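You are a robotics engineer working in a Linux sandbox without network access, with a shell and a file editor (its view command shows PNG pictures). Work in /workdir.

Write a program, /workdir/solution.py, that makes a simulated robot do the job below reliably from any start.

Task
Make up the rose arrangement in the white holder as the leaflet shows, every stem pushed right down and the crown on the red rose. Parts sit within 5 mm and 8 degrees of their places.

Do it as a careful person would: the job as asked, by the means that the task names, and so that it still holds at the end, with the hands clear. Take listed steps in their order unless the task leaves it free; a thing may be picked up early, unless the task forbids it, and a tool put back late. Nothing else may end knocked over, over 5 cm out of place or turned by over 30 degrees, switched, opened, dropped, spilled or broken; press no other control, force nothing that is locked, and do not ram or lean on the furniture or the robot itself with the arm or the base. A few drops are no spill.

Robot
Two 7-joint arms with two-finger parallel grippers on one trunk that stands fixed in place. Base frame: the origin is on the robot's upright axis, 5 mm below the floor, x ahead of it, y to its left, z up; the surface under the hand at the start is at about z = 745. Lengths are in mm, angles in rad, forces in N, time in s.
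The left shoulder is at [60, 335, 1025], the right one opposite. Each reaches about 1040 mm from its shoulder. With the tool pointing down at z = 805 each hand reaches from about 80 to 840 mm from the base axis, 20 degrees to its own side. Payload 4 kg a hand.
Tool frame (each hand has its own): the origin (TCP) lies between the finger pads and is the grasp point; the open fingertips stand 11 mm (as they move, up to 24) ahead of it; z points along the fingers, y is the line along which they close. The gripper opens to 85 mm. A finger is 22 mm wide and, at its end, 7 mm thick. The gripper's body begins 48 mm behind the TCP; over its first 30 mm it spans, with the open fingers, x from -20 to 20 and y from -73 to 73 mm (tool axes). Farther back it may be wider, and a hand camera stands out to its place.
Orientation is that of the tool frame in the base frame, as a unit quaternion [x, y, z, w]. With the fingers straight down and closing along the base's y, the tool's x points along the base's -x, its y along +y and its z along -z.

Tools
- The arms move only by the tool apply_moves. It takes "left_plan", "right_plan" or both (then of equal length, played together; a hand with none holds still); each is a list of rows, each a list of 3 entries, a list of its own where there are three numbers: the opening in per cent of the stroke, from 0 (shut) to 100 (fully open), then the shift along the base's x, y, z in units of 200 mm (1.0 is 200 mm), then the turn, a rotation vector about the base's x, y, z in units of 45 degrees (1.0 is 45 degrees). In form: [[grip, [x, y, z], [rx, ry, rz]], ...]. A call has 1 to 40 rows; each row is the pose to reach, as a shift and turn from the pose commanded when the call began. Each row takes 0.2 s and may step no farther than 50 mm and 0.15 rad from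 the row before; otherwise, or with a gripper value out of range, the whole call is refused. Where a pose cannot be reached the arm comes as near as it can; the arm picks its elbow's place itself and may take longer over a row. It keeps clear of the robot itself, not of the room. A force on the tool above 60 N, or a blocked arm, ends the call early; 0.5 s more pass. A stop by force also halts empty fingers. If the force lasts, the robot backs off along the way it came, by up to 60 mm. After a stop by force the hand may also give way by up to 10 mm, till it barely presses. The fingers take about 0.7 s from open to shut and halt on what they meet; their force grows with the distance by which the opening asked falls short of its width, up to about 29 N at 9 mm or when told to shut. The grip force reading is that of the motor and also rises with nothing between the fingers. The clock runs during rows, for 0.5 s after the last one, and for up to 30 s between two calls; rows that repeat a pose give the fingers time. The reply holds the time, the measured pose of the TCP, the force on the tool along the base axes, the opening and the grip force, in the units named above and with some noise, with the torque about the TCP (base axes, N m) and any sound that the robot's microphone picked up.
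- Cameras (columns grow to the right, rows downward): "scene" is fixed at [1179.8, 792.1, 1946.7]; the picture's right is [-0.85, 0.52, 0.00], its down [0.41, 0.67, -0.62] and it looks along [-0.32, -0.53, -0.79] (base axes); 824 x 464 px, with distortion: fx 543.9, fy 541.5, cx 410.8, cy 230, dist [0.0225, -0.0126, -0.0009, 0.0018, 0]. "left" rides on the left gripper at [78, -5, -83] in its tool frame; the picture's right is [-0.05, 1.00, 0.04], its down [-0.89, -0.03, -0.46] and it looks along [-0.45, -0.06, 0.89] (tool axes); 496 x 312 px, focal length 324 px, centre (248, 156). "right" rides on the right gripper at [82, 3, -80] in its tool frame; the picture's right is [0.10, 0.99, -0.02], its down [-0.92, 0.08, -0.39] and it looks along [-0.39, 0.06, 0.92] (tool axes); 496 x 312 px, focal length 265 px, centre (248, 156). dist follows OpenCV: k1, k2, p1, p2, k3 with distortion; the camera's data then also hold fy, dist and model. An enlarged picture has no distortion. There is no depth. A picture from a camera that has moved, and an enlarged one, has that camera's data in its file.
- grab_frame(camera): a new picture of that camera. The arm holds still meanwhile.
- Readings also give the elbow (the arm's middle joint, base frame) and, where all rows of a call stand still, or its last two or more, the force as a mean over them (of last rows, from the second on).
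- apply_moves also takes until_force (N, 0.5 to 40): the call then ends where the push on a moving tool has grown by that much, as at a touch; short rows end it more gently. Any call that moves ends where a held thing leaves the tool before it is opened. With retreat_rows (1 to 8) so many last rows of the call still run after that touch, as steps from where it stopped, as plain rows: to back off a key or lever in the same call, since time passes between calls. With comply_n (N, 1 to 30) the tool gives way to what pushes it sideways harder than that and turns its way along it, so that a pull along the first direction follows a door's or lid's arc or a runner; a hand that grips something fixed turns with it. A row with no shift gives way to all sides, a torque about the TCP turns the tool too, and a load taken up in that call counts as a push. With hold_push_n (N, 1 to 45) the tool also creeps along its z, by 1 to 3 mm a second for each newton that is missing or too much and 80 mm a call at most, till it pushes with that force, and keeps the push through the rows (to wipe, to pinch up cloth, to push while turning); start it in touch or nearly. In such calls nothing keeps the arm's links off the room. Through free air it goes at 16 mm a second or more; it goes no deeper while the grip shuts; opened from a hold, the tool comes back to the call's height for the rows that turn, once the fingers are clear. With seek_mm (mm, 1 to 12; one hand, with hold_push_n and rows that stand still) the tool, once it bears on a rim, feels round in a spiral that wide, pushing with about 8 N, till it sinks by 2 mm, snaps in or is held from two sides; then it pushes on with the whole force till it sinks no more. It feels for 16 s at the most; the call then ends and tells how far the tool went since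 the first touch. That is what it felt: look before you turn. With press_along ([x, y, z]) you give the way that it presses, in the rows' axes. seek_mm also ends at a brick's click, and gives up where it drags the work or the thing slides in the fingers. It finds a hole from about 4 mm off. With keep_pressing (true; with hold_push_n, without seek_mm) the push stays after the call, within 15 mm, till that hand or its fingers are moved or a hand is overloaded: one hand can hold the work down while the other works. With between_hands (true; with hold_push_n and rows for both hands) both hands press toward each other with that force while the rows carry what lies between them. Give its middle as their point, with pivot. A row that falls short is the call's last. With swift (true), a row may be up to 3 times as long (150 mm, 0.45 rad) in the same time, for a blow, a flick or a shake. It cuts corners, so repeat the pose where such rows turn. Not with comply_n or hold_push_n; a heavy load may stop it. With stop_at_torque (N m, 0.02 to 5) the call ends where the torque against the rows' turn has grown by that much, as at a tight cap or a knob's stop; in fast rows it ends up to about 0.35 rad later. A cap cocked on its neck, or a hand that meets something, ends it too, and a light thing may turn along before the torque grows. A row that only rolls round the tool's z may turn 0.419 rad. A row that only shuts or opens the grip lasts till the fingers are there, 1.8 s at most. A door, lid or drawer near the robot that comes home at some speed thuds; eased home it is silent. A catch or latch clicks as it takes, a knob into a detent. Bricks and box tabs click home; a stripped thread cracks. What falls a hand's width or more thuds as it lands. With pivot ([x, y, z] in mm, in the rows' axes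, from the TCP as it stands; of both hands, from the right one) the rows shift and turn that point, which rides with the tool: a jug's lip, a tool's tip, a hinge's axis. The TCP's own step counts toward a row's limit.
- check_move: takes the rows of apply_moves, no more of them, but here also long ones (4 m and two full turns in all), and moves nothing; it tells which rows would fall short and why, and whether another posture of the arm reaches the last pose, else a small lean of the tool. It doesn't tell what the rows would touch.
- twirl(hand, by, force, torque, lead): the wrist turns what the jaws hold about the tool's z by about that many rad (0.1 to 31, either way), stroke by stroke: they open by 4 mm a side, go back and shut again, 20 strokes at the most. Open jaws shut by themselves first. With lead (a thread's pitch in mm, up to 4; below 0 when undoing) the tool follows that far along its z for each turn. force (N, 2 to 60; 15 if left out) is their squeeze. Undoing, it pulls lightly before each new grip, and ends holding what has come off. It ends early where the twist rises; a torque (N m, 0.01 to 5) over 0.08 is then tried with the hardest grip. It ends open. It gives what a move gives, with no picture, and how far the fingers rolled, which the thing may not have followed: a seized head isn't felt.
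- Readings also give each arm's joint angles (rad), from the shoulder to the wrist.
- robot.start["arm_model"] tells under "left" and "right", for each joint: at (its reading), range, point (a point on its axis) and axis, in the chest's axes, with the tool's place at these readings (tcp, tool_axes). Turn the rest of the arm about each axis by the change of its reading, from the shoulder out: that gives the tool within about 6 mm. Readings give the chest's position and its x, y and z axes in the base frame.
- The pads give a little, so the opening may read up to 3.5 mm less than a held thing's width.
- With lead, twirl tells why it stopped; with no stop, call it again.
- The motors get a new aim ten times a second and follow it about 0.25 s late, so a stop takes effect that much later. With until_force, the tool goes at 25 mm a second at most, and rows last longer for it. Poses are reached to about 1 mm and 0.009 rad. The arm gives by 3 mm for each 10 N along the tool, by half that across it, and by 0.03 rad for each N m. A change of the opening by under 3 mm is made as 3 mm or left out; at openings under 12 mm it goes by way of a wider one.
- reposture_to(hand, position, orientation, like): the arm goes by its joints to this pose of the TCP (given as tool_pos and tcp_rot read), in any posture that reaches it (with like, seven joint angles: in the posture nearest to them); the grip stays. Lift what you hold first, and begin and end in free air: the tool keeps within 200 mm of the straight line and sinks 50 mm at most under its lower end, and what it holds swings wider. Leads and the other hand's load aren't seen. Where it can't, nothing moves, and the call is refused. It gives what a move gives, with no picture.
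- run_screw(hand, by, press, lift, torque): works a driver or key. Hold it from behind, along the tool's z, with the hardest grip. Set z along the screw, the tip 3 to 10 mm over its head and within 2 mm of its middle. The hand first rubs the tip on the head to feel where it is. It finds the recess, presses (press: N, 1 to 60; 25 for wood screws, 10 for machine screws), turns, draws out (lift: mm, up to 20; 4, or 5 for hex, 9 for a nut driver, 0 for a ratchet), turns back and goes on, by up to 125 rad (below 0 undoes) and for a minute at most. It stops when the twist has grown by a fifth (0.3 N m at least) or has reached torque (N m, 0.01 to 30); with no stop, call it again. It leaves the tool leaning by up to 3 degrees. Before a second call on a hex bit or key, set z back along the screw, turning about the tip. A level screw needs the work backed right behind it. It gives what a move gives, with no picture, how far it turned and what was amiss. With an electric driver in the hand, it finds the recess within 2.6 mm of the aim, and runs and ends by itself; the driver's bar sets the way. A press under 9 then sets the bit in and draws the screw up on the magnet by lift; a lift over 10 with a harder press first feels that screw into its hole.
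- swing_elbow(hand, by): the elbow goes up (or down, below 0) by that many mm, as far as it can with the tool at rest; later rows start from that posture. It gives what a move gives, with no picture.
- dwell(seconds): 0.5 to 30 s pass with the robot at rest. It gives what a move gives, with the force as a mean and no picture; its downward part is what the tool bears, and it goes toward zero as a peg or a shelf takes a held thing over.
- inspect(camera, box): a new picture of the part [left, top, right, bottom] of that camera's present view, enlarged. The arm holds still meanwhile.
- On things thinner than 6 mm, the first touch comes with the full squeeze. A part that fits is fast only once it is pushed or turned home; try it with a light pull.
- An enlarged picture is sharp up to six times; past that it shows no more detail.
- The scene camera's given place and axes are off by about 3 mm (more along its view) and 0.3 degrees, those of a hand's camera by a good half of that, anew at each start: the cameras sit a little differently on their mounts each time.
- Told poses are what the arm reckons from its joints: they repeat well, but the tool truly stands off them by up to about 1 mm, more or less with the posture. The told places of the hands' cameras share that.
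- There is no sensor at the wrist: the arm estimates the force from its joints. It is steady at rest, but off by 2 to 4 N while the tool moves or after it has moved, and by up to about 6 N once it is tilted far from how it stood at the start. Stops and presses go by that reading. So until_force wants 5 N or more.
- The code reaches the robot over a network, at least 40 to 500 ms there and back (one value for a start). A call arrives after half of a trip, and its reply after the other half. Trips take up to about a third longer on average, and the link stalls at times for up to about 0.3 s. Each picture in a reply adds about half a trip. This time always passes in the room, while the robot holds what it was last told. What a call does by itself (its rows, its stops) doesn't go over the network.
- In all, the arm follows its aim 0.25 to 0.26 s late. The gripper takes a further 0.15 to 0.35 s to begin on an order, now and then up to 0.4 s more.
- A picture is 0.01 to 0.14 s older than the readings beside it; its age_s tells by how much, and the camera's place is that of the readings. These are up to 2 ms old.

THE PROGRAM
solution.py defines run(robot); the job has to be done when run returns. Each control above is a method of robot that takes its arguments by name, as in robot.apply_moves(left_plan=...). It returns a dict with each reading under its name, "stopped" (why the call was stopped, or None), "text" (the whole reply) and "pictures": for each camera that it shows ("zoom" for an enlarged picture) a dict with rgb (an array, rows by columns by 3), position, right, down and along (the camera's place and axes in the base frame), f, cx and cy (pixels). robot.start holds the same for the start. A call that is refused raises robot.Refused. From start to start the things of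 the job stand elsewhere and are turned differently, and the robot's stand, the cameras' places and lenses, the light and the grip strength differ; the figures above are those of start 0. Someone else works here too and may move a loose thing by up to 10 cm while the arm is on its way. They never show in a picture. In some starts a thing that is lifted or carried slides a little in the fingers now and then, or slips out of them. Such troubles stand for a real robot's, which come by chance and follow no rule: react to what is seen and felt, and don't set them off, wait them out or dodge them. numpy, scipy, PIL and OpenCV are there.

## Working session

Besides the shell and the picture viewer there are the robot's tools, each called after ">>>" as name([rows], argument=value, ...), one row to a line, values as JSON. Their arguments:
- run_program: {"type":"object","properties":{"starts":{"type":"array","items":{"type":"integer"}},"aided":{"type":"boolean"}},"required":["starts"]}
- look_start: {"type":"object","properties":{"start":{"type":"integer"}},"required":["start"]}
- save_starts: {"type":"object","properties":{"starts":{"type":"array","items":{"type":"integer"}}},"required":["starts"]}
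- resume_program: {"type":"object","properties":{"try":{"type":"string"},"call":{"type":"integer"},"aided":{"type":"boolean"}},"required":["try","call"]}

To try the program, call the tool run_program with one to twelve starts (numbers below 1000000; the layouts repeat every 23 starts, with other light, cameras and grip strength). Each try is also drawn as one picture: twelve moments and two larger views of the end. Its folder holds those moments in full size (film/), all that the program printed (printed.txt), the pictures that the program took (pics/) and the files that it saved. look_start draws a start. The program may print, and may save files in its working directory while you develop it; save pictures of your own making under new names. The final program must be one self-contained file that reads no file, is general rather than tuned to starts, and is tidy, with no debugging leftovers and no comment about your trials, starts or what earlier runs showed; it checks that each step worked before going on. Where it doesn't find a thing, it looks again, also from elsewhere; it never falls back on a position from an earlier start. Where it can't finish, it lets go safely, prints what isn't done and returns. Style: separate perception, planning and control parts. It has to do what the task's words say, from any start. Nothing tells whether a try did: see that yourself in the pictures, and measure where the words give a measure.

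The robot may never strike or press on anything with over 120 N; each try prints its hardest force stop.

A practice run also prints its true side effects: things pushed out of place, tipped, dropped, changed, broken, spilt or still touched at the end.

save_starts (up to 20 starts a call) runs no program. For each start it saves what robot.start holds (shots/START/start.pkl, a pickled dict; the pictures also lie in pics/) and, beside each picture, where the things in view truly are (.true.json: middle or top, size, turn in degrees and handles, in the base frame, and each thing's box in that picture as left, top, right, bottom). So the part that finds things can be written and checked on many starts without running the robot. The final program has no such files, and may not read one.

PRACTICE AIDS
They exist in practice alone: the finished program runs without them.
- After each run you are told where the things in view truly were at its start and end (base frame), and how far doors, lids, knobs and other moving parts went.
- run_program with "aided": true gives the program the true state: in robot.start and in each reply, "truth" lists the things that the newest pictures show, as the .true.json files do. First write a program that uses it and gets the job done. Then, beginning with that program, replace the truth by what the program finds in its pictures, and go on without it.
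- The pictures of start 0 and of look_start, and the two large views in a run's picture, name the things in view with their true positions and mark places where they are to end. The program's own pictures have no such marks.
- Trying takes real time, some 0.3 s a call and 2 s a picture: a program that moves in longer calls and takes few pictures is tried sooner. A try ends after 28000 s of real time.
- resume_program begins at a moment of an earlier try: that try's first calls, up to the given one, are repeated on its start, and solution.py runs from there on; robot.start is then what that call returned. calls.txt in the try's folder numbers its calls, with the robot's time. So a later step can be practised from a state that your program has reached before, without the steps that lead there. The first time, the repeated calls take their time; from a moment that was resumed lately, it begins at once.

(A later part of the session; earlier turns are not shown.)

```bash
cd /workdir && cat src/48_grasps.py src/60_arm.py
```

```text
# ---------------------------------------------------------------- Planning: grasps and transfers

APPROACH = 60.0  # how far a hand comes in along its fingers
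DETOUR = 12.0  # the cost of laying a part down to take it again
DROP = 0.6  # how far over its seat a part is let go if pressing it would rock the tall stems
STROKES = 10.0, 1.7  # how far off the middle the crown goes in turn: to tip the red rose right over, and back against its bud


class Grip:
    """A way to take a kind of part, as tool poses in the part's frame that lean by various angles about the closing line.

    The fingertips go a depth past the point, and feel their way on from there if the part may lie flat on something.
    """

    def __init__(self, point, closing, along, depth, width, play, leans, best, turns, seats=True, cost=0.0, feel=0.0):
        leans = np.radians(leans)
        axes = axes_from(along, np.cross(closing, along)) @ turn(np.outer(-leans, [0, 1, 0]))
        self.holds = Pose(point - (fingertip_reach(width) - depth) * axes[..., 2], axes)
        self.costs = cost + 1.5 * np.abs(leans - np.radians(best))
        self.width, self.opening, self.seats, self.feel = width, width + 2 * play, seats, feel
        self.release = width + min(2 * play, 6 if width > 20 else 12)
        self.spins = upright(np.zeros((1, 3)), circle(turns))


def grips(kind):
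    """A positive lean tips the part's lower end towards the hand's camera. Some grips serve only to move a part."""
    x, y = np.eye(3)[:2]
    if isinstance(kind, Frill):
        down, normal = turn(kind.slope * y) @ -UP, turn(kind.slope * y) @ x
        return [Grip(kind.radius * x + kind.middle * UP + low * down, side * normal, down, 22 - low, 4, 12, leans, 0, 36, cost=low / 3)
                for low, leans in ((0, range(-30, 31, 15)), (6, [-75, -60, -45, 45, 60, 75])) for side in (1, -1)]
    if isinstance(kind, Crown):
        return [Grip(0.65 * kind.length * UP, y, -UP, 8, 2 * kind.radius, play, range(-30, 31, 10), 0, 24, cost=cost)
                for play, cost in ((8, 0), (4, 1.5))]
    if isinstance(kind, Butterfly):
        return [Grip(kind.middle * UP, y, -UP, 12, kind.thickness, 9, range(-50, 51, 10), 10, 2),
                Grip((kind.length - 16) * UP, y, -UP, 12, kind.thickness, 9, [-75, -62, 62, 75], 10, 2)] + [
            Grip(height * UP, x, -UP, -6, kind.thickness, 7, [lean - 12, lean, lean + 12], lean, 2, False, cost + (lean < 0), 10)
            for height, cost in ((kind.stem - 19, 0), (kind.stem - 35, 2), (20, 6)) for lean in (72, -72)]
    head = partial(Grip, kind.middle * UP, y, -UP, 11, kind.thickness)
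    square = [head(6.5, range(-65, 76, 10), 18, 36), head(3.5, range(-65, 76, 10), 18, 36, cost=1.5),
              head(5, [*range(-125, -70, 15), *range(80, 126, 15)], 90, 36, False)]
    pinches = [Grip(height * UP, y, -UP, 6, 2 * STEM_RADIUS, play, range(75, 286, 15), 120, 36, False, cost)
               for height, play, cost in ((kind.stem - 18, 8, 1), (kind.stem - 15, 3.5, 3), (12, 3.5, 4))]
    skewed = [Grip(kind.middle * UP, skew @ y, skew @ -UP, 11, kind.thickness, 5, range(-120, 121, 15), 60, 36, False, 4)
              for skew in turn(np.outer([0.5, -0.5, 0.8, -0.8], x))]
    return square + pinches + skewed


def part_balls(kind):
    """A part as balls in its own frame."""
    if isinstance(kind, Frill):
        rings = [(kind.foot + 1, 5, 5, 40), ((kind.foot + kind.radius) / 2, kind.middle / 2, 5, 30), (kind.radius, kind.middle, 5, 40)]
    elif isinstance(kind, Crown):
        rings = [(kind.radius - 7, 5, 5, 10), (kind.radius - 5, kind.length - 5, 5, 10)]
    else:
        rings = [(0, height, STEM_RADIUS, 1) for height in np.linspace(STEM_RADIUS, kind.stem, 8)]
        if isinstance(kind, Rose):
            rings += [(kind.radius - 12, kind.middle, 12, 8), (0, kind.length - 11, 11, 1)]
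        else:
            rings += [(kind.radius - 4, kind.length - 4, 4, 2), (kind.radius - 9, kind.stem + 4, 4, 2)]
    return np.array([(*(out * heading(angle) + height * UP), size) for out, height, size, count in rings for angle in circle(count)])


class Reach:
    """The best tool poses of an arm for each hold: those in reach, with room for the hand on its way in and out."""

    def __init__(self, kinematics, tools, opening, rise, solids, floor, extra=0.0, least=1.2):
        self.tools, self.postures = tools, np.zeros(tools.p.shape[:-1] + (7,))
        self.cost = np.where(tools.z[..., 2] < -0.1, extra, np.inf)
        alive = np.isfinite(self.cost)
        if alive.any():
            options, cost = kinematics.postures(tools[alive])
            for shift in (-APPROACH * tools.z[alive], rise):
                nearby, awkward = kinematics.postures(tools[alive].shifted(shift))
                cost = np.where(np.abs(nearby - options).max(axis=-1) < 1.2, np.maximum(cost, awkward), np.inf)
            self.postures[alive] = options[np.arange(len(cost)), cost.argmin(axis=1)]
            self.cost[alive] += cost.min(axis=1)
        gaps, balls, back = np.full(self.cost.shape, 6.0), hand_balls(opening), -APPROACH * tools.z
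        for shift in (0, back / 4, back / 2, back, rise / 4, rise / 2, rise):
            alive = np.isfinite(self.cost) & (gaps > least)
            gaps[alive] = np.minimum(gaps[alive], clearance(tools.shifted(shift)[alive], balls, solids, floor, 6))
        self.cost += np.where(gaps > least, 6 * ramp(gaps, 6, -1) ** 2, np.inf)
        alive = np.isfinite(self.cost)
        if alive.any():
            self.cost[alive] += np.where(kinematics.forearm_gap(self.postures[alive], solids, floor) > 10, 0, np.inf)


def spun(parts, spins, holds):
    """Tool poses (hold, part and spin) for each hold on each of the parts in each of its like turns."""
    return joined([parts[:, None] @ spins])[None] @ holds[:, None]


def way_out(thing, scene):
    """The shift that lifts a part off its place: straight up unless something overhangs it."""
    if thing.stands:
        return 55 * UP
    ways = np.vstack([UP] + [unit(heading(circle(12)) * lean + UP) for lean in (0.4, 1, 2.5)])
    path = thing.pose.shifted(ways[:, None] * np.linspace(18, 70, 6)[:, None])
    gaps = clearance(path, part_balls(thing.kind), scene.solids(thing), -np.inf, 4).min(axis=1)
    return 60 * ways[np.argmax(gaps + 2 * ways[:, 2])]


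def crown_shifts(lean, tool):
    """Where to take the crown, round the bud, for it to come to rest near the middle.

    In its loose hole the rose rests firmly only when it leans from wall to wall. The crown's play makes up for half of that lean.
    """
    way = unit(across(tool.x, UP))
    return np.outer(STROKES, way if way @ lean > 0 else -way)


@dataclass
class Pick:
    cost: float
    hand: str
    thing: Thing
    grip: Grip
    tool: Pose
    posture: np.ndarray
    rise: np.ndarray
    direct: bool


def least_costly(picks):
    return min((pick for pick in picks if np.isfinite(pick.cost)), key=lambda pick: pick.cost + 6 * pick.thing.stands, default=None)


@dataclass
class Load:
    """A part in a hand; hold is the tool's pose in the part's frame."""

    kind: object
    grip: Grip
    hold: Pose

    def balls(self):
        balls = part_balls(self.kind)
        return np.column_stack([self.hold.local(balls[:, :3]), balls[:, 3]])


@dataclass
class Put:
    tool: Pose
    posture: np.ndarray
    place: object = None
    short: float = 0.0


class Planner:
    """Chooses which hand takes which part how, and where it puts it."""

    def __init__(self, scene, kinematics):
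        self.scene, self.kinematics = scene, kinematics
        self.failed = {hand: [] for hand in HANDS}

    def _distrust(self, hand, tools):
        """A cost on tool poses like those that have gone wrong."""
        return sum(1.5 * (norm(tools.p - bad.p) < 15) * ramp(dot(tools.x, bad.x) + dot(tools.z, bad.z), 1.6, 2) for bad in self.failed[hand])

    def _seatings(self, hand, kind, grip, holds, in_block=False, least=2.0):
        """Ways to seat a part, which may be let go short of home once its stem is well in; and their (place, short)."""
        scene, spins = self.scene, grip.spins
        shorts = [DROP * (kind in scene.tall)] + [12, 24] * bool(kind.stem)
        choices = [(place, short) for place in scene.open_places(kind) for short in shorts]
        if in_block:
            choices, spins = [(place, 0) for place in scene.block_places()], upright(np.zeros((1, 3)), circle(12))
        seats = joined([scene.seat(place).shifted(short * UP) for place, short in choices])
        choices = [choice for choice in choices for _ in spins.p]
        tools = spun(seats, spins, holds)
        extra = np.array([(short > DROP) + short / 20 for _, short in choices]) + self._distrust(hand, tools)
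        return Reach(self.kinematics[hand], tools, grip.release, 80 * UP, scene.obstacles(), scene.table, extra, least), choices

    def _takings(self, hand, thing, grip, rise):
        tools = spun(thing.pose[None], grip.spins, grip.holds)
        extra = grip.costs[:, None] + self._distrust(hand, tools) + 2 * np.abs(tools.y[..., 2]) * bool(thing.kind.stem)
        return Reach(self.kinematics[hand], tools, grip.opening, rise, self.scene.obstacles(thing), self.scene.table, extra)

    def pick(self, things, hand_costs):
        """The best grasp on one of the things that lets it be seated; failing that, one that lets it be laid down anew."""
        kind, picks = things[0].kind, []
        rises = [way_out(thing, self.scene) for thing in things]
        for grip in grips(kind):
            if any(pick.cost < grip.costs.min() + (1.5 if grip.seats else DETOUR) for pick in picks):
                break
            for hand, hand_cost in hand_costs.items():
                takings = [self._takings(hand, thing, grip, rise) for thing, rise in zip(things, rises)]
                useful = np.any([np.isfinite(taking.cost).any(axis=1) for taking in takings], axis=0)
                onward = np.full(len(useful), np.inf)
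                if grip.seats and useful.any() and self.scene.open_places(kind):
                    onward[useful] = self._seatings(hand, kind, grip, grip.holds[useful])[0].cost.min(axis=1)
                for thing, rise, taking in zip(things, rises, takings):
                    aside = DETOUR * (1 + thing.stands) + 3 * (1 + taking.tools.z[..., 2])
                    cost = taking.cost + np.minimum(onward[:, None], aside) + hand_cost
                    best = np.unravel_index(cost.argmin(), cost.shape)
                    picks.append(Pick(cost[best], hand, thing, grip, taking.tools[best], taking.postures[best], rise,
                                      np.isfinite(onward[best[0]])))
        return least_costly(picks)

    def shove(self, things, hand_costs):
        """A stroke of the fingertips that pushes one of the things out of a tight spot; the pick's rise is the stroke."""
        for height in (-5, 7):
            pick = least_costly(self._shove(thing, way, run_up, height, hand, hand_costs[hand])
                                for thing, way, run_up, hand in product(things, heading(circle(24)), (16, 40, 65), HANDS))
            if pick:
                return pick

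    def _shove(self, thing, way, run_up, height, hand, hand_cost):
        scene, grip = self.scene, Grip(np.zeros(3), [0, 1, 0], -UP, 0, 14, 0, [0], 0, 18)
        solids, part, fingers = scene.obstacles(thing), part_balls(thing.kind), hand_balls(grip.opening)
        strokes = np.outer(range(0, 141, 10), way)
        gaps = clearance(thing.pose.shifted(strokes), part, solids, -np.inf)
        strokes = strokes[np.minimum.accumulate(gaps) > min(0, gaps[0]) - 7]
        slants = turn(np.vstack([np.zeros(3)] + [slant * heading(circle(18)) for slant in (0.25, 0.5, 0.75, 1)]))
        tools = spun(Pose(0 * slants[:, 0], slants), grip.spins, grip.holds)[0].shifted(
            np.r_[thing.middle[:2], max(thing.middle[2] + height, scene.table + 3.5)] - (thing.kind.radius + run_up) * way)
        extra = 2 * np.abs(tools.y @ way) + 2 * tools.z[:, 2] + run_up / 25 + self._distrust(hand, tools) if len(strokes) > 3 else np.inf
        reach = Reach(self.kinematics[hand], tools, grip.opening, 0 * UP, solids + thing.solids(), scene.table, extra + hand_cost)
        some = cheapest(reach.cost, 150) if np.isfinite(reach.cost).any() else [0]
        path = tools[some].shifted((strokes + (run_up - 10) * way)[:, None])
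        clear = np.all([clearance(path.shifted(-back * path.z), fingers, solids, scene.table, 4) > 1.5 for back in (0, 25, 50)], axis=0)
        ends = thing.middle + strokes
        gain = np.minimum(scene.room(ends, thing), 90) + np.minimum(scene.over_table(ends) - 30, 0) - 0.2 * np.abs(norm(strokes) - 70)
        gain -= np.maximum(0, norm(ends - self.kinematics[hand].shoulder) - 850)
        cost = np.where(np.logical_and.accumulate(clear) & (norm(strokes) > 25)[:, None], reach.cost[some] - gain[:, None] / 10, np.inf)
        length, k = np.unravel_index(cost.argmin(), cost.shape)
        return Pick(cost.min(), hand, thing, grip, tools[some[k]], reach.postures[some[k]], strokes[length] + (run_up - 10) * way, False)

    def seat(self, hand, joints, load, in_block=False):
        """Where and how to seat a held part, in the arrangement or in the block."""
        if in_block and not self.scene.block_places():
            return None
        reach, choices = self._seatings(hand, load.kind, load.grip, load.hold[None], in_block, -1)
        cost = reach.cost[0] + 0.15 * norm(reach.postures[0] - joints)
        if np.isfinite(cost).any():
            best = self._best_rest(load.kind, reach.tools[0] @ load.hold.inverse(), np.arange(len(cost)), cost) if in_block else cost.argmin()
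            return Put(reach.tools[0, best], reach.postures[0, best], *choices[best])

    def poke(self, hand, joints, spot):
        """How to bring the shut fingertips down to a spot."""
        grip = Grip(np.zeros(3), heading(0), -UP, 0, 0, 0, range(-30, 31, 10), 0, 1)
        tools = upright(spot[None], circle(12))[None] @ grip.holds[:, None]
        reach = Reach(self.kinematics[hand], tools, 0, 0 * UP, self.scene.obstacles(), self.scene.table, grip.costs[:, None])
        cost = reach.cost + 0.3 * norm(reach.postures - joints) + self._distrust(hand, tools)
        best = np.unravel_index(cost.argmin(), cost.shape)
        return Put(tools[best], reach.postures[best]) if np.isfinite(cost[best]) else None

    def _rests(self, kind):
        """Poses in which a part can be left on free spots of the table, with their costs."""
        scene = self.scene
        spots = grid_around(scene.foot, 450, 45)
        room = scene.room(spots) - kind.radius
        cost = np.where(room > 25, 3 * ramp(room, 80, 25), np.inf) + np.maximum(0, 35 - scene.over_table(spots)) / 8
        chosen = cheapest(np.where(cost < 10, cost, np.inf), 24)
        rests = upright(spots[chosen], circle(12) if kind.stem else [0])
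        cost = np.repeat(cost[chosen], 12 if kind.stem else 1)
        if kind.stem:
            attitudes = product([-35, -17, 0, 15, 30, 47], [0]) if isinstance(kind, Rose) else product([-17, 0, 15], [0, 90])
            raised, rolled = np.radians(list(attitudes)).T
            axes, balls = turn(np.outer(np.pi / 2 + raised, [0, 1, 0])) @ turn(np.outer(rolled, UP)), part_balls(kind)
            sunk = np.max(balls[:, 3] - axes[:, 2] @ balls[:, :3].T, axis=1)
            rests = joined([rests[:, None] @ Pose(np.outer(sunk, UP) - kind.middle * across(axes[..., 2], UP), axes)])
            cost = (cost[:, None] + 6 * np.abs(raised)).ravel()
        return rests, np.where(clearance(rests, part_balls(kind), scene.solids(), -np.inf) > 12, cost, np.inf)

    def _best_rest(self, kind, rests, rest_of, cost):
        """Which of some ways to leave a part in one of the rests is best, counting the way from there to its seat."""
        onward = [(hand, grip, self._seatings(hand, kind, grip, grip.holds)[0].cost.min(axis=1, keepdims=True))
                  for hand in HANDS for grip in grips(kind)[:1 + isinstance(kind, Butterfly)]]
        order, best, lowest = cheapest(cost, len(cost)), None, np.inf
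        for k in order[np.sort(np.unique(rest_of[order], return_index=True)[1])][:120]:
            if cost[k] + 1 > lowest:
                break
            thing = Thing(kind, rests[rest_of[k]])
            total = cost[k] + min(DETOUR, *((self._takings(hand, thing, grip, 60 * UP).cost + rest).min() for hand, grip, rest in onward))
            if total < lowest:
                best, lowest = k, total
        return best

    def lay_down(self, hand, joints, load):
        """Where and how to put a held part on the table so that it can be taken again and seated."""
        kind, grip = load.kind, load.grip
        rests, extra = self._rests(kind)
        tools = spun(rests, grip.spins, load.hold[None])
        extra = np.repeat(extra, len(grip.spins.p)) + 3 * np.abs(tools.y[0, :, 2]) + self._distrust(hand, tools[0])
        usable = np.flatnonzero(np.isfinite(extra) & (tools.z[0, :, 2] < -0.3) & (np.abs(tools.y[0, :, 2]) < 0.45))
        if not len(usable):
            return None
        reach = Reach(self.kinematics[hand], tools[0, usable], grip.opening, 60 * UP, self.scene.obstacles(), self.scene.table - 2, extra[usable])
        cost, rest_of = reach.cost + 0.1 * norm(reach.postures - joints), usable // len(grip.spins.p)
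        best = self._best_rest(kind, rests, rest_of, cost)
        return None if best is None else Put(reach.tools[best], reach.postures[best])

    def station(self, hand, start, put, load, balls, mount, eye):
        """A pose and posture close to a put, where the hand's own camera and an eye see the held part against a plain ground."""
        scene, kinematics, kind = self.scene, self.kinematics[hand], load.kind
        ring = np.vstack([np.zeros(3)] + [radius * heading(circle(18)) for radius in (90, 140, 190)])
        home = (put.tool @ load.hold.inverse()).p
        middle = home + 40 * UP if isinstance(put.place, tuple) else scene.holder.top
        tips = np.vstack([middle + ring + height * UP for height in (50, 90, 130)])
        tools = put.tool.shifted(tips - home)
        options, cost = kinematics.postures(tools)
        cost = cost + 0.5 * norm(options - put.posture)
        postures, cost = options[np.arange(len(tips)), cost.argmin(axis=1)], cost.min(axis=1)
        cost += np.where(clearance(tools, balls, scene.obstacles(), scene.table) > 22, 0, np.inf)
        cost += 6 * ramp(scene.over_table(tips), 50, -40) + (norm(tools.p - put.tool.p) + 0.3 * norm(tools.p - start.p)) / 200
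        marks = tips + np.array([0, 0.4 * kind.length])[:, None, None] * UP
        if kind.tone != LIGHT:
            alike = solids_of(thing for thing in scene.fixtures + scene.loose if kind.tone == WARM or thing is not scene.block)
            for eyes, weight in (((tools @ mount).p, 3), (eye, 1)):
                cost += weight * np.mean(~backdrop_is_free(eyes, marks, scene.holder.solids()), axis=0)
                cost += weight * np.mean(~backdrop_is_free(eyes, marks, alike), axis=0) / 3
        for k in cheapest(cost, 40):
            cost[k] -= 1.5 * sight_is_free(eye, marks[:, k], kinematics.solids(postures[k], 5)).all()
        best = cost.argmin()
        return (tools[best], postures[best]) if np.isfinite(cost[best]) else (put.tool.shifted(130 * UP), put.posture)


# ---------------------------------------------------------------- Control: the arms and the cameras

class Trouble(Exception):
    """A step didn't go as planned."""


class NoWay(Trouble):
    """An arm can't get to a pose; nothing has been touched."""


class Arm:
    """Moves one arm and keeps its latest readings."""

    ROW_TURN, MOST_ROWS = 0.14, 40

    def __init__(self, robot, hand, readings):
        self.robot, self.hand, self.readings = robot, hand, readings
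        chest = Pose(readings["chest position"], np.array(readings["chest axes"]).T)
        self.kinematics, self.mounting = Kinematics(readings["arm_model"][hand], chest), Mounting()
        self.opening, self.load = min(self.width, 85.0), None

    def _read(self, name):
        return np.array(self.readings[f"{self.hand}_{name}"], float)

    pose = property(lambda self: Pose(self._read("tool_pos") + self.mounting.drift, Rotation.from_quat(self._read("tcp_rot")).as_matrix()))
    joints = property(lambda self: self._read("joint angles"))
    width = property(lambda self: float(self._read("width")))
    balls = property(lambda self: np.vstack([hand_balls(self.width)] + ([self.load.balls()] if self.load else [])))
    part = property(lambda self: self.pose @ self.load.hold.inverse())

    def _note(self, reply):
        """Takes in a reply; gives why the call was stopped, if it was."""
        self.readings.update({key: value for key, value in reply.items() if key != "pictures"})
        if self.load and self.width < 0.8:
            name, self.load = self.load.kind.name, None
            raise Trouble(f"the {name} has slipped out of the {self.hand} hand")
        return reply["stopped"]

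    def _rows(self, goal, step, least=1):
        """Rows that lead straight to a pose in steps that the robot takes."""
        shift, twist = goal.p - self.pose.p, turn_between(self.pose.r, goal.r)
        count = int(np.clip(np.ceil(max(norm(shift) / step, norm(twist) / self.ROW_TURN)), least, self.MOST_ROWS))
        return {f"{self.hand}_plan": [[self.opening / 0.85, (share * shift / 200).tolist(), (share * twist / (np.pi / 4)).tolist()]
                                      for share in np.arange(1, count + 1) / count]}

    def _move(self, **order):
        try:
            return self._note(self.robot.apply_moves(**order))
        except self.robot.Refused as refusal:
            raise NoWay(f"the {self.hand} arm's move was refused: {refusal}") from None

    def _in_reach(self, rows):
        with suppress(self.robot.Refused):
            return "fall short" not in self.robot.check_move(**rows)["text"]

    def grip(self, opening):
        self.opening = float(np.clip(opening, 0, 85))
        self.load = None if opening else self.load
        self._move(**self._rows(self.pose, 1, 3))

    def let_go(self, opening):
        self.grip(opening)
        self.line(self.pose.shifted(-APPROACH * self.pose.z), 8)

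    def push(self, goal, step, force):
        """Goes straight towards a pose till it meets that force, and doesn't stay pressing; gives how far short it is."""
        rows = self._rows(goal, step)
        if not self._in_reach(rows):
            raise NoWay(f"a pose is out of the {self.hand} arm's reach")
        stopped = self._move(**rows, until_force=force)
        short = goal.p - self.pose.p
        if stopped and self.load:
            self.grip(0)
        elif not stopped and norm(short) > 2:
            self.line(self.pose.shifted(-0.85 * short), 2)
        return norm(short)

    def line(self, goal, step=20.0):
        """Goes straight through free air, as near to a pose as the arm can."""
        if norm(goal.p - self.pose.p) > 0.3 or norm(turn_between(self.pose.r, goal.r)) > 0.006:
            self._unhindered(self._move(**self._rows(goal, step)))

    def _unhindered(self, stopped):
        if stopped:
            if self.load:
                self.grip(0)
            raise Trouble(f"the {self.hand} arm was stopped on its way: {stopped}")

    def _swing(self, posture, goal=None, halvings=2):
        """Goes by the joints to a posture; in halves, if the robot won't go in one."""
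        pose = goal or self.kinematics.forward(posture)[0]
        try:
            self._unhindered(self._note(self.robot.reposture_to(
                hand=self.hand, position=(pose.p - self.mounting.drift).tolist(),
                orientation=Rotation.from_matrix(pose.r).as_quat().tolist(), like=posture.tolist())))
        except self.robot.Refused as refusal:
            if not halvings:
                raise NoWay(f"the {self.hand} arm can't change its posture: {refusal}") from None
            self._swing((self.joints + posture) / 2, None, halvings - 1)
            self._swing(posture, goal, halvings - 1)

    def travel(self, goal, posture, solids, floor):
        """Draws back into the open, goes round the solids and comes in to a pose, in about the given posture."""
        router = Router(self.kinematics, self.balls, solids, floor)
        self.line(router.open_air(self.pose, self.joints)[0])
        over, posture = router.open_air(goal, posture)
        stops = router.route(self.joints, posture) if router.gaps(posture[None]) > 5 else None
        if stops is None:
            raise NoWay(f"there is no clear way for the {self.hand} arm")
        for stop in stops[:-1]:
            self._swing(stop)
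        self._swing(posture, over)
        if norm(self.pose.p - over.p) > 6 or norm(turn_between(self.pose.r, over.r)) > 0.05:
            raise NoWay(f"the {self.hand} arm fell short on its way")
        if norm(goal.p - over.p) > 1 and self.push(goal, 5, 10) > 4:
            raise Trouble(f"the {self.hand} hand met something on its way")
```

```bash
cd /workdir && cat k.sh l.sh cm.py cs.py; ls runs | tail -15; python3 cm.py 035 2>&1 | head -40
```

```text
#!/bin/bash
# k.sh RUN: compact troubles per start
for d in runs/$1_start*; do echo "== ${d##*start}: picks $(grep -c PICK $d/log.txt) lay $(grep -c LAY $d/log.txt) held $(grep -c ' held ' $d/log.txt) unsure $(grep -c ' held . False' $d/log.txt) $(tail -1 $d/printed.txt | cut -c1-60)"
grep "!\|STOP\|REFUSED\|SHOVE\|PRESS\|Traceback\|CHECK.*False\|holder False\| cm \| high \| turned " $d/log.txt | sed -E 's/^\[ *[0-9]+\| *[0-9]+\|c([0-9]+)\|(p[0-9]+)\] +/\1 \2 /' | tr -s ' ' | uniq -f2 | cut -c1-${2:-130} | head -${3:-8}; done
#!/bin/bash
# l.sh RUN_START c0 c1 : log lines between calls
f=runs/${1/_/_start}/log.txt
sed -E 's/^\[ *[0-9]+\| *[0-9]+\|c([0-9]+)\|(p[0-9]+)\] +/\1 \2 /' $f | awk -v a=$2 -v b=$3 '$1>=a && $1<=b' | uniq | tr -s ' ' | cut -c1-${4:-210}
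from lib import *
import glob,re
A=[]
for d in sorted(glob.glob('runs/%s_start*'%sys.argv[1])):
    R=Run(d); out=[]; lastp=0
    for l in open(d+'/log.txt'):
        m=re.search(r'\|p(\d+)\] +CHECK crown crown True.*?\) (\w+) flaws (\S+) (\S+) (\S+) ERR \[(.*?)\].*seat ERR \[(.*?)\]',l)
        if m:
            T=R.L['log'][int(m[1])-1]['truth']; c=[t for t in T if 'crown' in t['name']][0]; h=[t for t in T if 'holder' in t['name']][0]
            tr=(np.array(c['centre'])-h['centre'])[:2]; ce=np.array(m[6].split(),float)[:2]; he=np.array(m[7].split(),float)[:2]+tr
            out.append(('|' if int(m[1])>lastp+3 else '')+'%s/%.1f'%(m[4],norm(tr))); lastp=int(m[1]); A.append((*ce,*he,*(ce-he),float(m[4]),norm(tr)))
    print(d[5:8],d[14:],' '.join(out),' err crown',np.round(A[-1][:2],1),'holder',np.round(A[-1][2:4],1)) if out else 0
A=np.array(A); print([np.sqrt((norm(A[:,k:k+2])**2).mean()).round(2) for k in (0,2,4)],(A[:,6]-A[:,7]).std())
"""cs.py RUNGLOB: truth through each crown release, in the stroke's frame (u along the first stroke)"""
import pickle,glob,numpy as np,sys
from numpy.linalg import norm
for f in sorted(glob.glob('runs/%s/log.pkl'%sys.argv[1].replace('_','_start'))):
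    C=pickle.load(open(f,'rb'))['calls']; C=[c for c in C if c['n'] in('apply_moves','reposture_to') and c.get('truth')]
    def st(c):
        g=lambda n:next((t for t in c['truth'] if n in t['name']),None)
        h,r,k=g('holder'),g('red'),g('crown')
        if not(h and r and k): return None
        return np.array(h['centre'][:2]),np.array(r['centre'][:2])-h['centre'][:2],r['tilt'],np.array(k['centre'][:2])-h['centre'][:2],k['tilt'],r['yaw'],k['centre'][2]-h['centre'][2]
    i=0
    while i<len(C):
        s=st(C[i])
        if '_release' in C[i]['by'] and s and norm(s[3])<15 and s[6]>100 and 'let_go' not in C[i]['by'] and 'grip' not in C[i]['by'] and 'push' in C[i-1]['by']:
            j=i
            while j<len(C) and '_release' in C[j]['by']: j+=1
            S=[st(c) for c in C[i-1:j+2]]
            if all(S):
                u=S[1][3]/max(norm(S[1][3]),1e-9); M=np.array([u,[-u[1],u[0]]])
                print(f[5:8],f[14:-8],C[i]['c'],' | '.join('r%+.0f%+.0f t%d c%+.0f%+.0f'%(*M@s[1],s[2],*M@s[3])+(' y%+d'%((s[5]-S[k-1][5]+180)%360-180) if k>0 and abs((s[5]-S[k-1][5]+180)%360-180)>6 else '') for k,s in enumerate(S) if k<len(S)-2 or k==len(S)-1),'=%.1f'%norm(S[-1][3]))
            i=j
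        i+=1
032_start140
033_start137
034_start136
035_start141
035_start142
035_start143
035_start144
035_start145
035_start146
035_start147
035_start148
035_start149
035_start150
035_start151
035_start152
035 141 |3.8/3.2 3.8/3.2  err crown [-0.8  0.7] holder [-0.1  0.9]
035 142 |4.2/4.1 4.3/4.1 4.4/4.1 4.5/4.1 |2.6/3.6 2.6/3.6  err crown [-0.   0.2] holder [-0.1 -1. ]
035 143 |3.3/3.6 3.2/3.6  err crown [-0.3  0.7] holder [0.5 1.1]
035 144 |3.3/3.2 3.0/3.2 |3.8/3.2  err crown [-0.4 -1. ] holder [ 0.  -0.2]
035 145 |3.3/3.2 2.7/3.2  err crown [ 0.6 -0.8] holder [ 0.2 -0.9]
035 146 |5.7/6.1 5.8/6.1 |2.8/3.2 3.0/3.2 |2.9/3.2  err crown [ 0.7 -0.8] holder [ 0.1 -1.6]
035 147 |4.1/3.6 4.1/3.6  err crown [-0.3  0.9] holder [-0.5 -0.2]
035 148 |2.5/3.2 2.4/3.2 |2.8/3.2 |2.7/3.2  err crown [-1.   0.5] holder [-0.7 -0.1]
035 149 |2.9/3.2 2.8/3.2  err crown [ 0.1 -0.2] holder [-0.1 -0.6]
035 150 |4.2/5.0 3.5/5.0 3.7/5.0  err crown [ 0.5 -0.7] holder [ 0.8 -2. ]
035 151 |5.2/7.1 5.5/7.1 |3.7/4.1 3.7/4.1  err crown [-0.7 -0.3] holder [-1.  -1.6]
035 152 |2.9/2.8 3.2/2.8  err crown [-0.2  0.2] holder [ 0.2 -0.6]
[np.float64(0.86), np.float64(1.25), np.float64(0.91)] 0.6217026717083226
```

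```bash
cd /workdir && cat src/64_lookout.py src/62_cameras.py; ./k.sh 035 200 6 | head -70
```

```text
# ---------------------------------------------------------------- Control: getting about and looking

class Lookout:
    """Takes the hands from place to place, and keeps the scene up to date with their cameras."""

    def __init__(self, robot):
        readings = dict(robot.start)
        self.arms = {hand: Arm(robot, hand, readings) for hand in HANDS}
        self.cameras = Cameras(robot, self.arms)
        self.scene, self.parked, self.visited = None, set(), np.zeros((0, 3))

    def _room(self, hand):
        """What an arm has to keep clear of. It stays high till the leaflet, the tallest thing, has been found."""
        beside = self.arms[other(hand)]
        solids = beside.kinematics.solids(beside.joints, 25)
        if self.scene and self.scene.leaflet:
            return solids + self.scene.obstacles(), self.scene.table + (50 if self.scene.surveyed else 140)
        return solids, USUAL_TABLE + 305

    def travel(self, hand, goal, posture):
        self.parked.discard(hand)
        self.arms[hand].travel(goal, posture, *self._room(hand))

    def _travel_to_any(self, hand, goals):
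        for goal, posture in goals:
            with suppress(NoWay):
                self.travel(hand, goal, posture)
                return True
        return False

    def park(self, hand):
        work = self.scene.ground if self.scene else np.array([[600, 0, USUAL_TABLE]])
        if hand not in self.parked and self._travel_to_any(hand, resting_poses(self.arms[hand].kinematics, work, self.cameras.eye)):
            self.parked.add(hand)

    def aim(self, hand, target, eyes, cost, roll=0.0):
        """Points a hand's camera at the target from the cheapest eye that it can get to; tells whether it could."""
        arm, mount = self.arms[hand], self.cameras.mounts[hand]
        if arm.opening > 20:
            arm.grip(14)
        arrived = self._travel_to_any(hand, viewpoints(arm.kinematics, arm.joints, mount, arm.balls, target, eyes, cost, *self._room(hand), roll))
        self.visited = np.vstack([self.visited[-20:], (arm.pose @ mount).p])
        return arrived

    def _staleness(self, eyes):
        """A cost on camera places near those of the latest looks."""
        return 0.5 * ramp(norm(eyes[:, None] - self.visited), 150, 0).sum(axis=1)

    def nearer(self, point):
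        """The hand that gets to a point more easily."""
        return min(HANDS, key=lambda hand: norm(point - self.arms[hand].kinematics.shoulder) + 150 * (hand in self.parked))

    def find_holder(self):
        """Finds the holder, learns the cameras' errors on it, and takes stock of the table."""
        views = list(self.cameras.first.values())
        for angle in (0, 0.5, -0.5, 1, -1):
            for top in find_foam(views)[:2]:
                self.scene = Scene(Holder(top))
                overviews = self._calibrate()
                if overviews:
                    return self.survey(views=overviews)
            self.scene, target = None, 650 * heading(angle) + USUAL_TABLE * UP
            hand, eyes = self.nearer(target), eyes_around(target, [560], [60, 75])
            self.park(other(hand))
            self.aim(hand, target, eyes, norm(eyes) / 100)
            views = [self.cameras.whole(hand), self.cameras.whole("scene")]
        raise Trouble("the holder wasn't found")

    def _calibrate(self):
        """Looks at the foam's holes with all cameras. Gives the wide pictures, or nothing if the pictures disagree."""
        scene, holder, sightings, overviews = self.scene, self.scene.holder, [], []

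        def sight(camera, margin):
            sighting = Sighting(self.cameras.close_up(camera, holder.top, margin), holder, 45, 0.1 if sightings else np.pi / 3)
            if len(sighting.numbers) >= 6:
                sightings.append(sighting)
                holder.top, holder.yaw = sighting.top, sighting.yaw

        def hover(hand, offset, roll):
            eyes = eyes_around(holder.top, norm(offset) * np.array([1, 1.15, 1.3]), [45, 55, 65, 75, 85])
            return self.aim(hand, holder.top, eyes, norm(eyes - holder.top - offset) / 100, roll)

        first = other(self.nearer(holder.top))
        for hand in (first, other(first)):
            self.park(other(hand))
            side = bearing(self.arms[hand].kinematics.shoulder - holder.top)
            for sign in (-1, 1):
                if hover(hand, 130 * heading(side + sign) + 370 * UP, 1.2 * sign):
                    overviews.append(self.cameras.whole(hand))
                    sight(hand, 100)
            if sightings and not scene.leaflet:
                calibrate(holder, sightings, self.cameras.mountings)
                scene.find_fixtures(overviews + list(self.cameras.first.values()))
            for sign in (1, -1):
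                if scene.leaflet and hover(hand, 20 * heading(side) + 190 * UP, 1.2 * sign):
                    sight(hand, 78)
        self.park(other(first))
        sight("scene", 100)
        if len(sightings) < 3:
            return []
        calibrate(holder, sightings, self.cameras.mountings)
        scene.size_up()
        return overviews if all(norm(sighting.errors(holder).mean(axis=0)) < 2 for sighting in sightings) else []

    def survey(self, focus=None, views=(), rounds=3):
        """Looks over the table, most of all round the focus, till all parts are found or the rounds are over."""
        scene, aimed = self.scene, []
        for hand in HANDS:
            self.park(hand)
        views = [*views, self.cameras.close_up("scene", scene.holder.top, 480)]
        for round_number in range(rounds):
            while len(aimed) < 3 * (round_number + 1) or len(views) < 7 > len(aimed):
                target, eyes, cost = next_view(scene, views, aimed, focus)
                aimed.append(target)
                hand = self.nearer(target)
                self.park(other(hand))
                if self.aim(hand, target, eyes, cost + self._staleness(eyes)):
                    views.append(self.cameras.whole(hand))
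            if scene.take_stock(views):
                return

    def _view_holder(self, hand, elevation, focus, fresh):
        """Pictures of the holder by a hand's camera, which is aimed near the focus, and by the scene camera."""
        top, beside = self.scene.holder.top + 30 * UP, self.arms[other(hand)]
        target = top if focus is None else (top + 2 * focus) / 3
        eyes = eyes_around(target, [270, 340, 420], [50, 62, 75, 85])
        ways = unit(eyes - target)
        cost = np.abs(np.degrees(np.arcsin(ways[:, 2])) - elevation) / 15 + norm(eyes - target) / 150 + 2 * ways @ unit(self.cameras.eye - top)
        hidden = ~sight_is_free(eyes[:, None], self.scene.holder.holes, beside.kinematics.solids(beside.joints, 5))
        aimed = self.aim(hand, target, eyes, cost + 4 * hidden.mean(axis=1) + fresh * self._staleness(eyes))
        return [self.cameras.close_up(camera, top, 135) for camera in [hand] * aimed + ["scene"]]

    def track_holder(self, hand, focus=None, fresh=False):
        """Makes sure where the holder stands; gives the pictures that show it, the scene camera's last."""
        for elevation in (60 if fresh else 75, 85, 55):
            views = self._view_holder(hand, elevation, focus, fresh)
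            if self.scene.track_holder(views):
                return views
            self.scene.track_holder([self.cameras.whole(hand), self.cameras.close_up("scene", self.scene.holder.top, 240)])
            focus, fresh = None, True
        raise Trouble("the holder isn't where it was")

    def examine(self, hand, kind, place, looks=3):
        """Looks at a place of the arrangement, from new sides if something seems amiss; tells whether it holds such a part."""
        self.park(other(hand))
        views, seen = [], False
        for look in range(looks):
            views = views[:-1] + self.track_holder(hand, self.scene.seat(place).point(0, 0, kind.middle), look > 0)
            seen = self.scene.check_place(views, kind, place) or seen
            if seen and self.scene.flaw(place) in (None, "leaning")[:look + 1]:
                break
        return seen

    def review(self, hand):
        """Looks at the tall parts, which later work may have rocked, and notes those that need a closer look."""
        self.park(other(hand))
        scene, views = self.scene, self.track_holder(hand)
        for place, thing in list(scene.seated.items()):
            if thing.kind in scene.tall and (not scene.check_place(views, thing.kind, place) or scene.flaw(place)):
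                scene.forget(scene.seated[place])


class Cameras:
    """Takes pictures."""

    def __init__(self, robot, arms):
        self.robot, self.arms = robot, arms
        self.mountings = {hand: arms[hand].mounting for hand in HANDS} | {"scene": Mounting()}
        given = robot.start["pictures"]
        self.first = {name: self._view(given[name], name) if name in given else self.whole(name) for name in self.mountings}
        self.mounts = {hand: arms[hand].pose.inverse() @ self.first[hand].told for hand in HANDS}
        self.eye = self.first["scene"].told.p

    def _view(self, picture, camera, enlarged=False):
        return View(picture, self.mountings[camera], enlarged)

    def whole(self, camera):
        return self._view(self.robot.grab_frame(camera=camera)["pictures"][camera], camera)

    def close_up(self, camera, points, margin):
        """An enlarged picture that takes in the points and a margin (mm) round them."""
        lens = self.first[camera]
        told = self.arms[camera].pose @ self.mounts[camera] if camera in HANDS else lens.told
        pixels, scale = lens.project(np.atleast_2d(points), lens.mounting.correct(told))
        low = np.clip((pixels - margin * scale[:, None]).min(axis=0), 0, lens.size - 40)
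        high = np.clip((pixels + margin * scale[:, None]).max(axis=0), low + 40, lens.size)
        if np.max((high - low) / lens.size) > 0.9:
            return self.whole(camera)
        box = [int(value) for value in (*low, *high)]
        return self._view(self.robot.inspect(camera=camera, box=box)["pictures"]["zoom"], camera, True)
== 141: picks 12 lay 0 held 17 unsure 4 The arrangement is complete.
== 142: picks 16 lay 0 held 22 unsure 7 The arrangement is complete.
115 p36 ! NoWay there is no clear way for the left arm
159 p44 ! NoWay there is no clear way for the right arm
446 p107 CHECK butterfly 8 True but^(362,452,912 t3|63/37) high flaws 5.2 6.6 4.7 ERR [-2.6 2.4 6.1] tilt 3.8/0 yaw 2 | seat ERR [-0.8 -0.5 0.8] tilt 0.0/0 yaw -1
== 143: picks 13 lay 1 held 18 unsure 5 The arrangement is complete.
== 144: picks 19 lay 0 held 18 unsure 5 The arrangement is complete.
391 p95 ! NoWay there is no clear way for the left arm
== 145: picks 19 lay 1 held 20 unsure 4 The arrangement is complete.
== 146: picks 16 lay 1 held 21 unsure 6 The arrangement is complete.
== 147: picks 16 lay 2 held 20 unsure 6 The arrangement is complete.
312 p76 ! NoWay the cream rose lies a little otherwise
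== 148: picks 17 lay 2 held 18 unsure 4 The arrangement is complete.
292 p71 STOP stopped (left hand): the held thing left the tool; the commanded pose is now the measured one []
292 p71 ! Trouble the cream rose has slipped out of the left hand
== 149: picks 13 lay 0 held 16 unsure 3 The arrangement is complete.
409 p98 REFUSED reposture_to it found no way there; nothing moved
434 p106 SHOVE None
434 p106 ! Trouble there is no way to take a crown
464 p120 CHECK crown crown False ERR [ -50.1 -267.5 159.9] tilt 0.0/0
467 p122 ! Trouble no crown is to be seen
== 150: picks 15 lay 2 held 19 unsure 5 The arrangement is complete.
269 p73 ! Trouble the grasp on the cream rose failed
== 151: picks 13 lay 0 held 18 unsure 3 The arrangement is complete.
== 152: picks 15 lay 2 held 16 unsure 3 The arrangement is complete.
84 p28 ! Trouble the left hand met something on its way
```

```bash
cd /workdir && ./l.sh 035_149 425 520 230 | head -60; echo; ./l.sh 035_152 60 100 230 | head -30; cat runs/035_start149/printed.txt | head
```

```text
431 p104 holder True [ 676.4 -108.5 851.1] -41.6 ([676.0, -108.0], -42.0)
431 p104 CHECK butterfly 7 True but^(720,-57,924 t0|79/65) None flaws -0.3 1.5 3.4 ERR [ 0.1 -0.6 0.9] tilt 0.9/0 yaw 1 | seat ERR [ 0.1 -1.4 1.1] tilt 0.0/0 yaw -3
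434 p106 holder True [ 676.2 -107.9 851.1] -41.6 ([676.0, -108.0], -42.0)
434 p106 CHECK butterfly 8 True but^(611,-94,925 t0|74/56) None flaws -0.0 0.6 0.6 ERR [ 1.8 -0.4 1.1] tilt 0.4/1 yaw -2 | seat ERR [ 1.8 -0.7 1.1] tilt 0.0/1 yaw -3
434 p106 CHECK butterfly 9 True but^(696,-168,925 t1|80/79) None flaws -0.2 2.1 3.4 ERR [-0.2 -0.2 1. ] tilt 1.2/1 yaw -1 | seat ERR [-0. -1.3 1.1] tilt 0.0/1 yaw -5
434 p106 CHECK butterfly 7 True but^(720,-58,924 t0|78/68) None flaws -0.5 0.4 3.2 ERR [-0. -0.6 0.7] tilt 0.2/0 yaw 1 | seat ERR [-0.1 -0.8 1.1] tilt 0.0/0 yaw -3
434 p106 PICK None
434 p106 SHOVE None
434 p106 ! Trouble there is no way to take a crown
434 p106 Setback: there is no way to take a crown.
437 p108 holder True [ 676. -108.4 851.1] -41.6 ([676.0, -108.0], -42.0)
455 p115 stock False 7 lea(997,-324,1003 t0|74/73) blo(529,-278,748 t0|69/56)
461 p118 stock False 10 lea(997,-324,1003 t0|74/73) blo(529,-278,748 t0|69/56)
464 p120 holder True [ 675.9 -108.5 851.1] -41.6 ([676.0, -108.0], -42.0)
464 p120 CHECK crown crown False ERR [ -50.1 -267.5 159.9] tilt 0.0/0
467 p122 holder True [ 676. -108.4 851.1] -41.6 ([676.0, -108.0], -42.0)
467 p122 CHECK butterfly 8 True but^(611,-95,925 t0|67/57) None flaws 0.4 0.2 0.2 ERR [ 1.5 -1.1 1.6] tilt 0.2/1 yaw -3 | seat ERR [ 1.6 -1.1 1.1] tilt 0.0/1 yaw -3
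467 p122 CHECK butterfly 9 True but^(696,-168,924 t1|81/79) None flaws -0.2 2.1 3.1 ERR [-0.4 -0.7 0.9] tilt 1.2/1 yaw -2 | seat ERR [-0.3 -1.7 1.1] tilt 0.0/1 yaw -5
467 p122 CHECK butterfly 7 True but^(720,-58,924 t0|79/78) None flaws -0.5 1.1 2.9 ERR [-0.2 -0.7 0.7] tilt 0.6/0 yaw 0 | seat ERR [-0.4 -1.2 1.1] tilt 0.0/0 yaw -3
467 p122 ! Trouble no crown is to be seen
467 p122 Setback: no crown is to be seen.
470 p124 holder True [ 676.1 -108.4 851.1] -41.6 ([676.0, -108.0], -42.0)
487 p131 stock False 7 lea(997,-324,1003 t0|74/73) blo(529,-278,748 t0|69/56)
494 p134 stock True 10 lea(997,-324,1003 t0|74/73) blo(529,-278,748 t0|69/56) cro(726,158,761 t0|66/60)
494 p134 PICK right cro(726,158,761 t0|66/60) cost 1.6 lean 29 w52 direct True
501 p135 again cro(726,159,761 t0|76/76) 0.74 moved [-0.1 0.4 0. ] ERR [0.2 0.3 1.6] tilt 0.0/0
505 p135 shut 36.4
506 p135 seat ('crown', 0.6)
511 p137 holder True [ 676. -108. 851.1] -41.6 ([676.0, -108.0], -42.0)
511 p137 CHECK red rose 0 True red^(674,-102,900 t4|80/74) None flaws 1.2 5.6 4.4 ERR [0.2 0.8 3. ] tilt 4.4/3 | seat ERR [ 1. -2. 1.7] tilt 0.0/3
515 p139 held 2 True tip moved [1.6 1. 0.6] swung 0.7 ERR [-0.2 -0.6 0.4] tilt 0.6/0
515 p139 seat ('crown', 0.6)
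520 p141 holder True [ 676.2 -109.2 851.1] -41.6 ([676.0, -108.0], -42.0)

60 p24 held 3 True tip moved [0.7 1.1 0.4] swung 0.5 ERR [-0. 0.2 -1.7] tilt 0.6/0
64 p24 seat ('frill', 0.0)
69 p26 holder True [454.4 521.5 842.8] -43.0 ([455.0, 521.0], 77.0)
74 p26 push left 2.3 F [-0.6 -4.5 0.3] w 4.8
79 p28 holder True [454.8 520.7 842.8] -43.0 ([455.0, 521.0], 77.0)
79 p28 CHECK frill frill True fri^(455,520,877 t0|92/70) None flaws -1.0 0.9 0.8 ERR [ 0.1 0.4 -2.3] tilt 0.8/0 | seat ERR [-0.2 0.7 -1.3] tilt 0.0/0
79 p28 PICK left cre(281,189,759 t95|59/41) cost 1.8 lean 35 w58 direct True
84 p28 stop stopped in row 10 (left hand): the force on the tool changed by as much as was asked; the commanded pose now lies on the row's line, as far along as the tool got
84 p28 push left 6.9 F [ 1.7 -3.4 1.7] w 59.2
84 p28 ! Trouble the left hand met something on its way
84 p28 Setback: the left hand met something on its way.
90 p30 holder True [454.7 520.9 842.8] -42.9 ([455.0, 521.0], 77.0)
The arrangement is complete.
```

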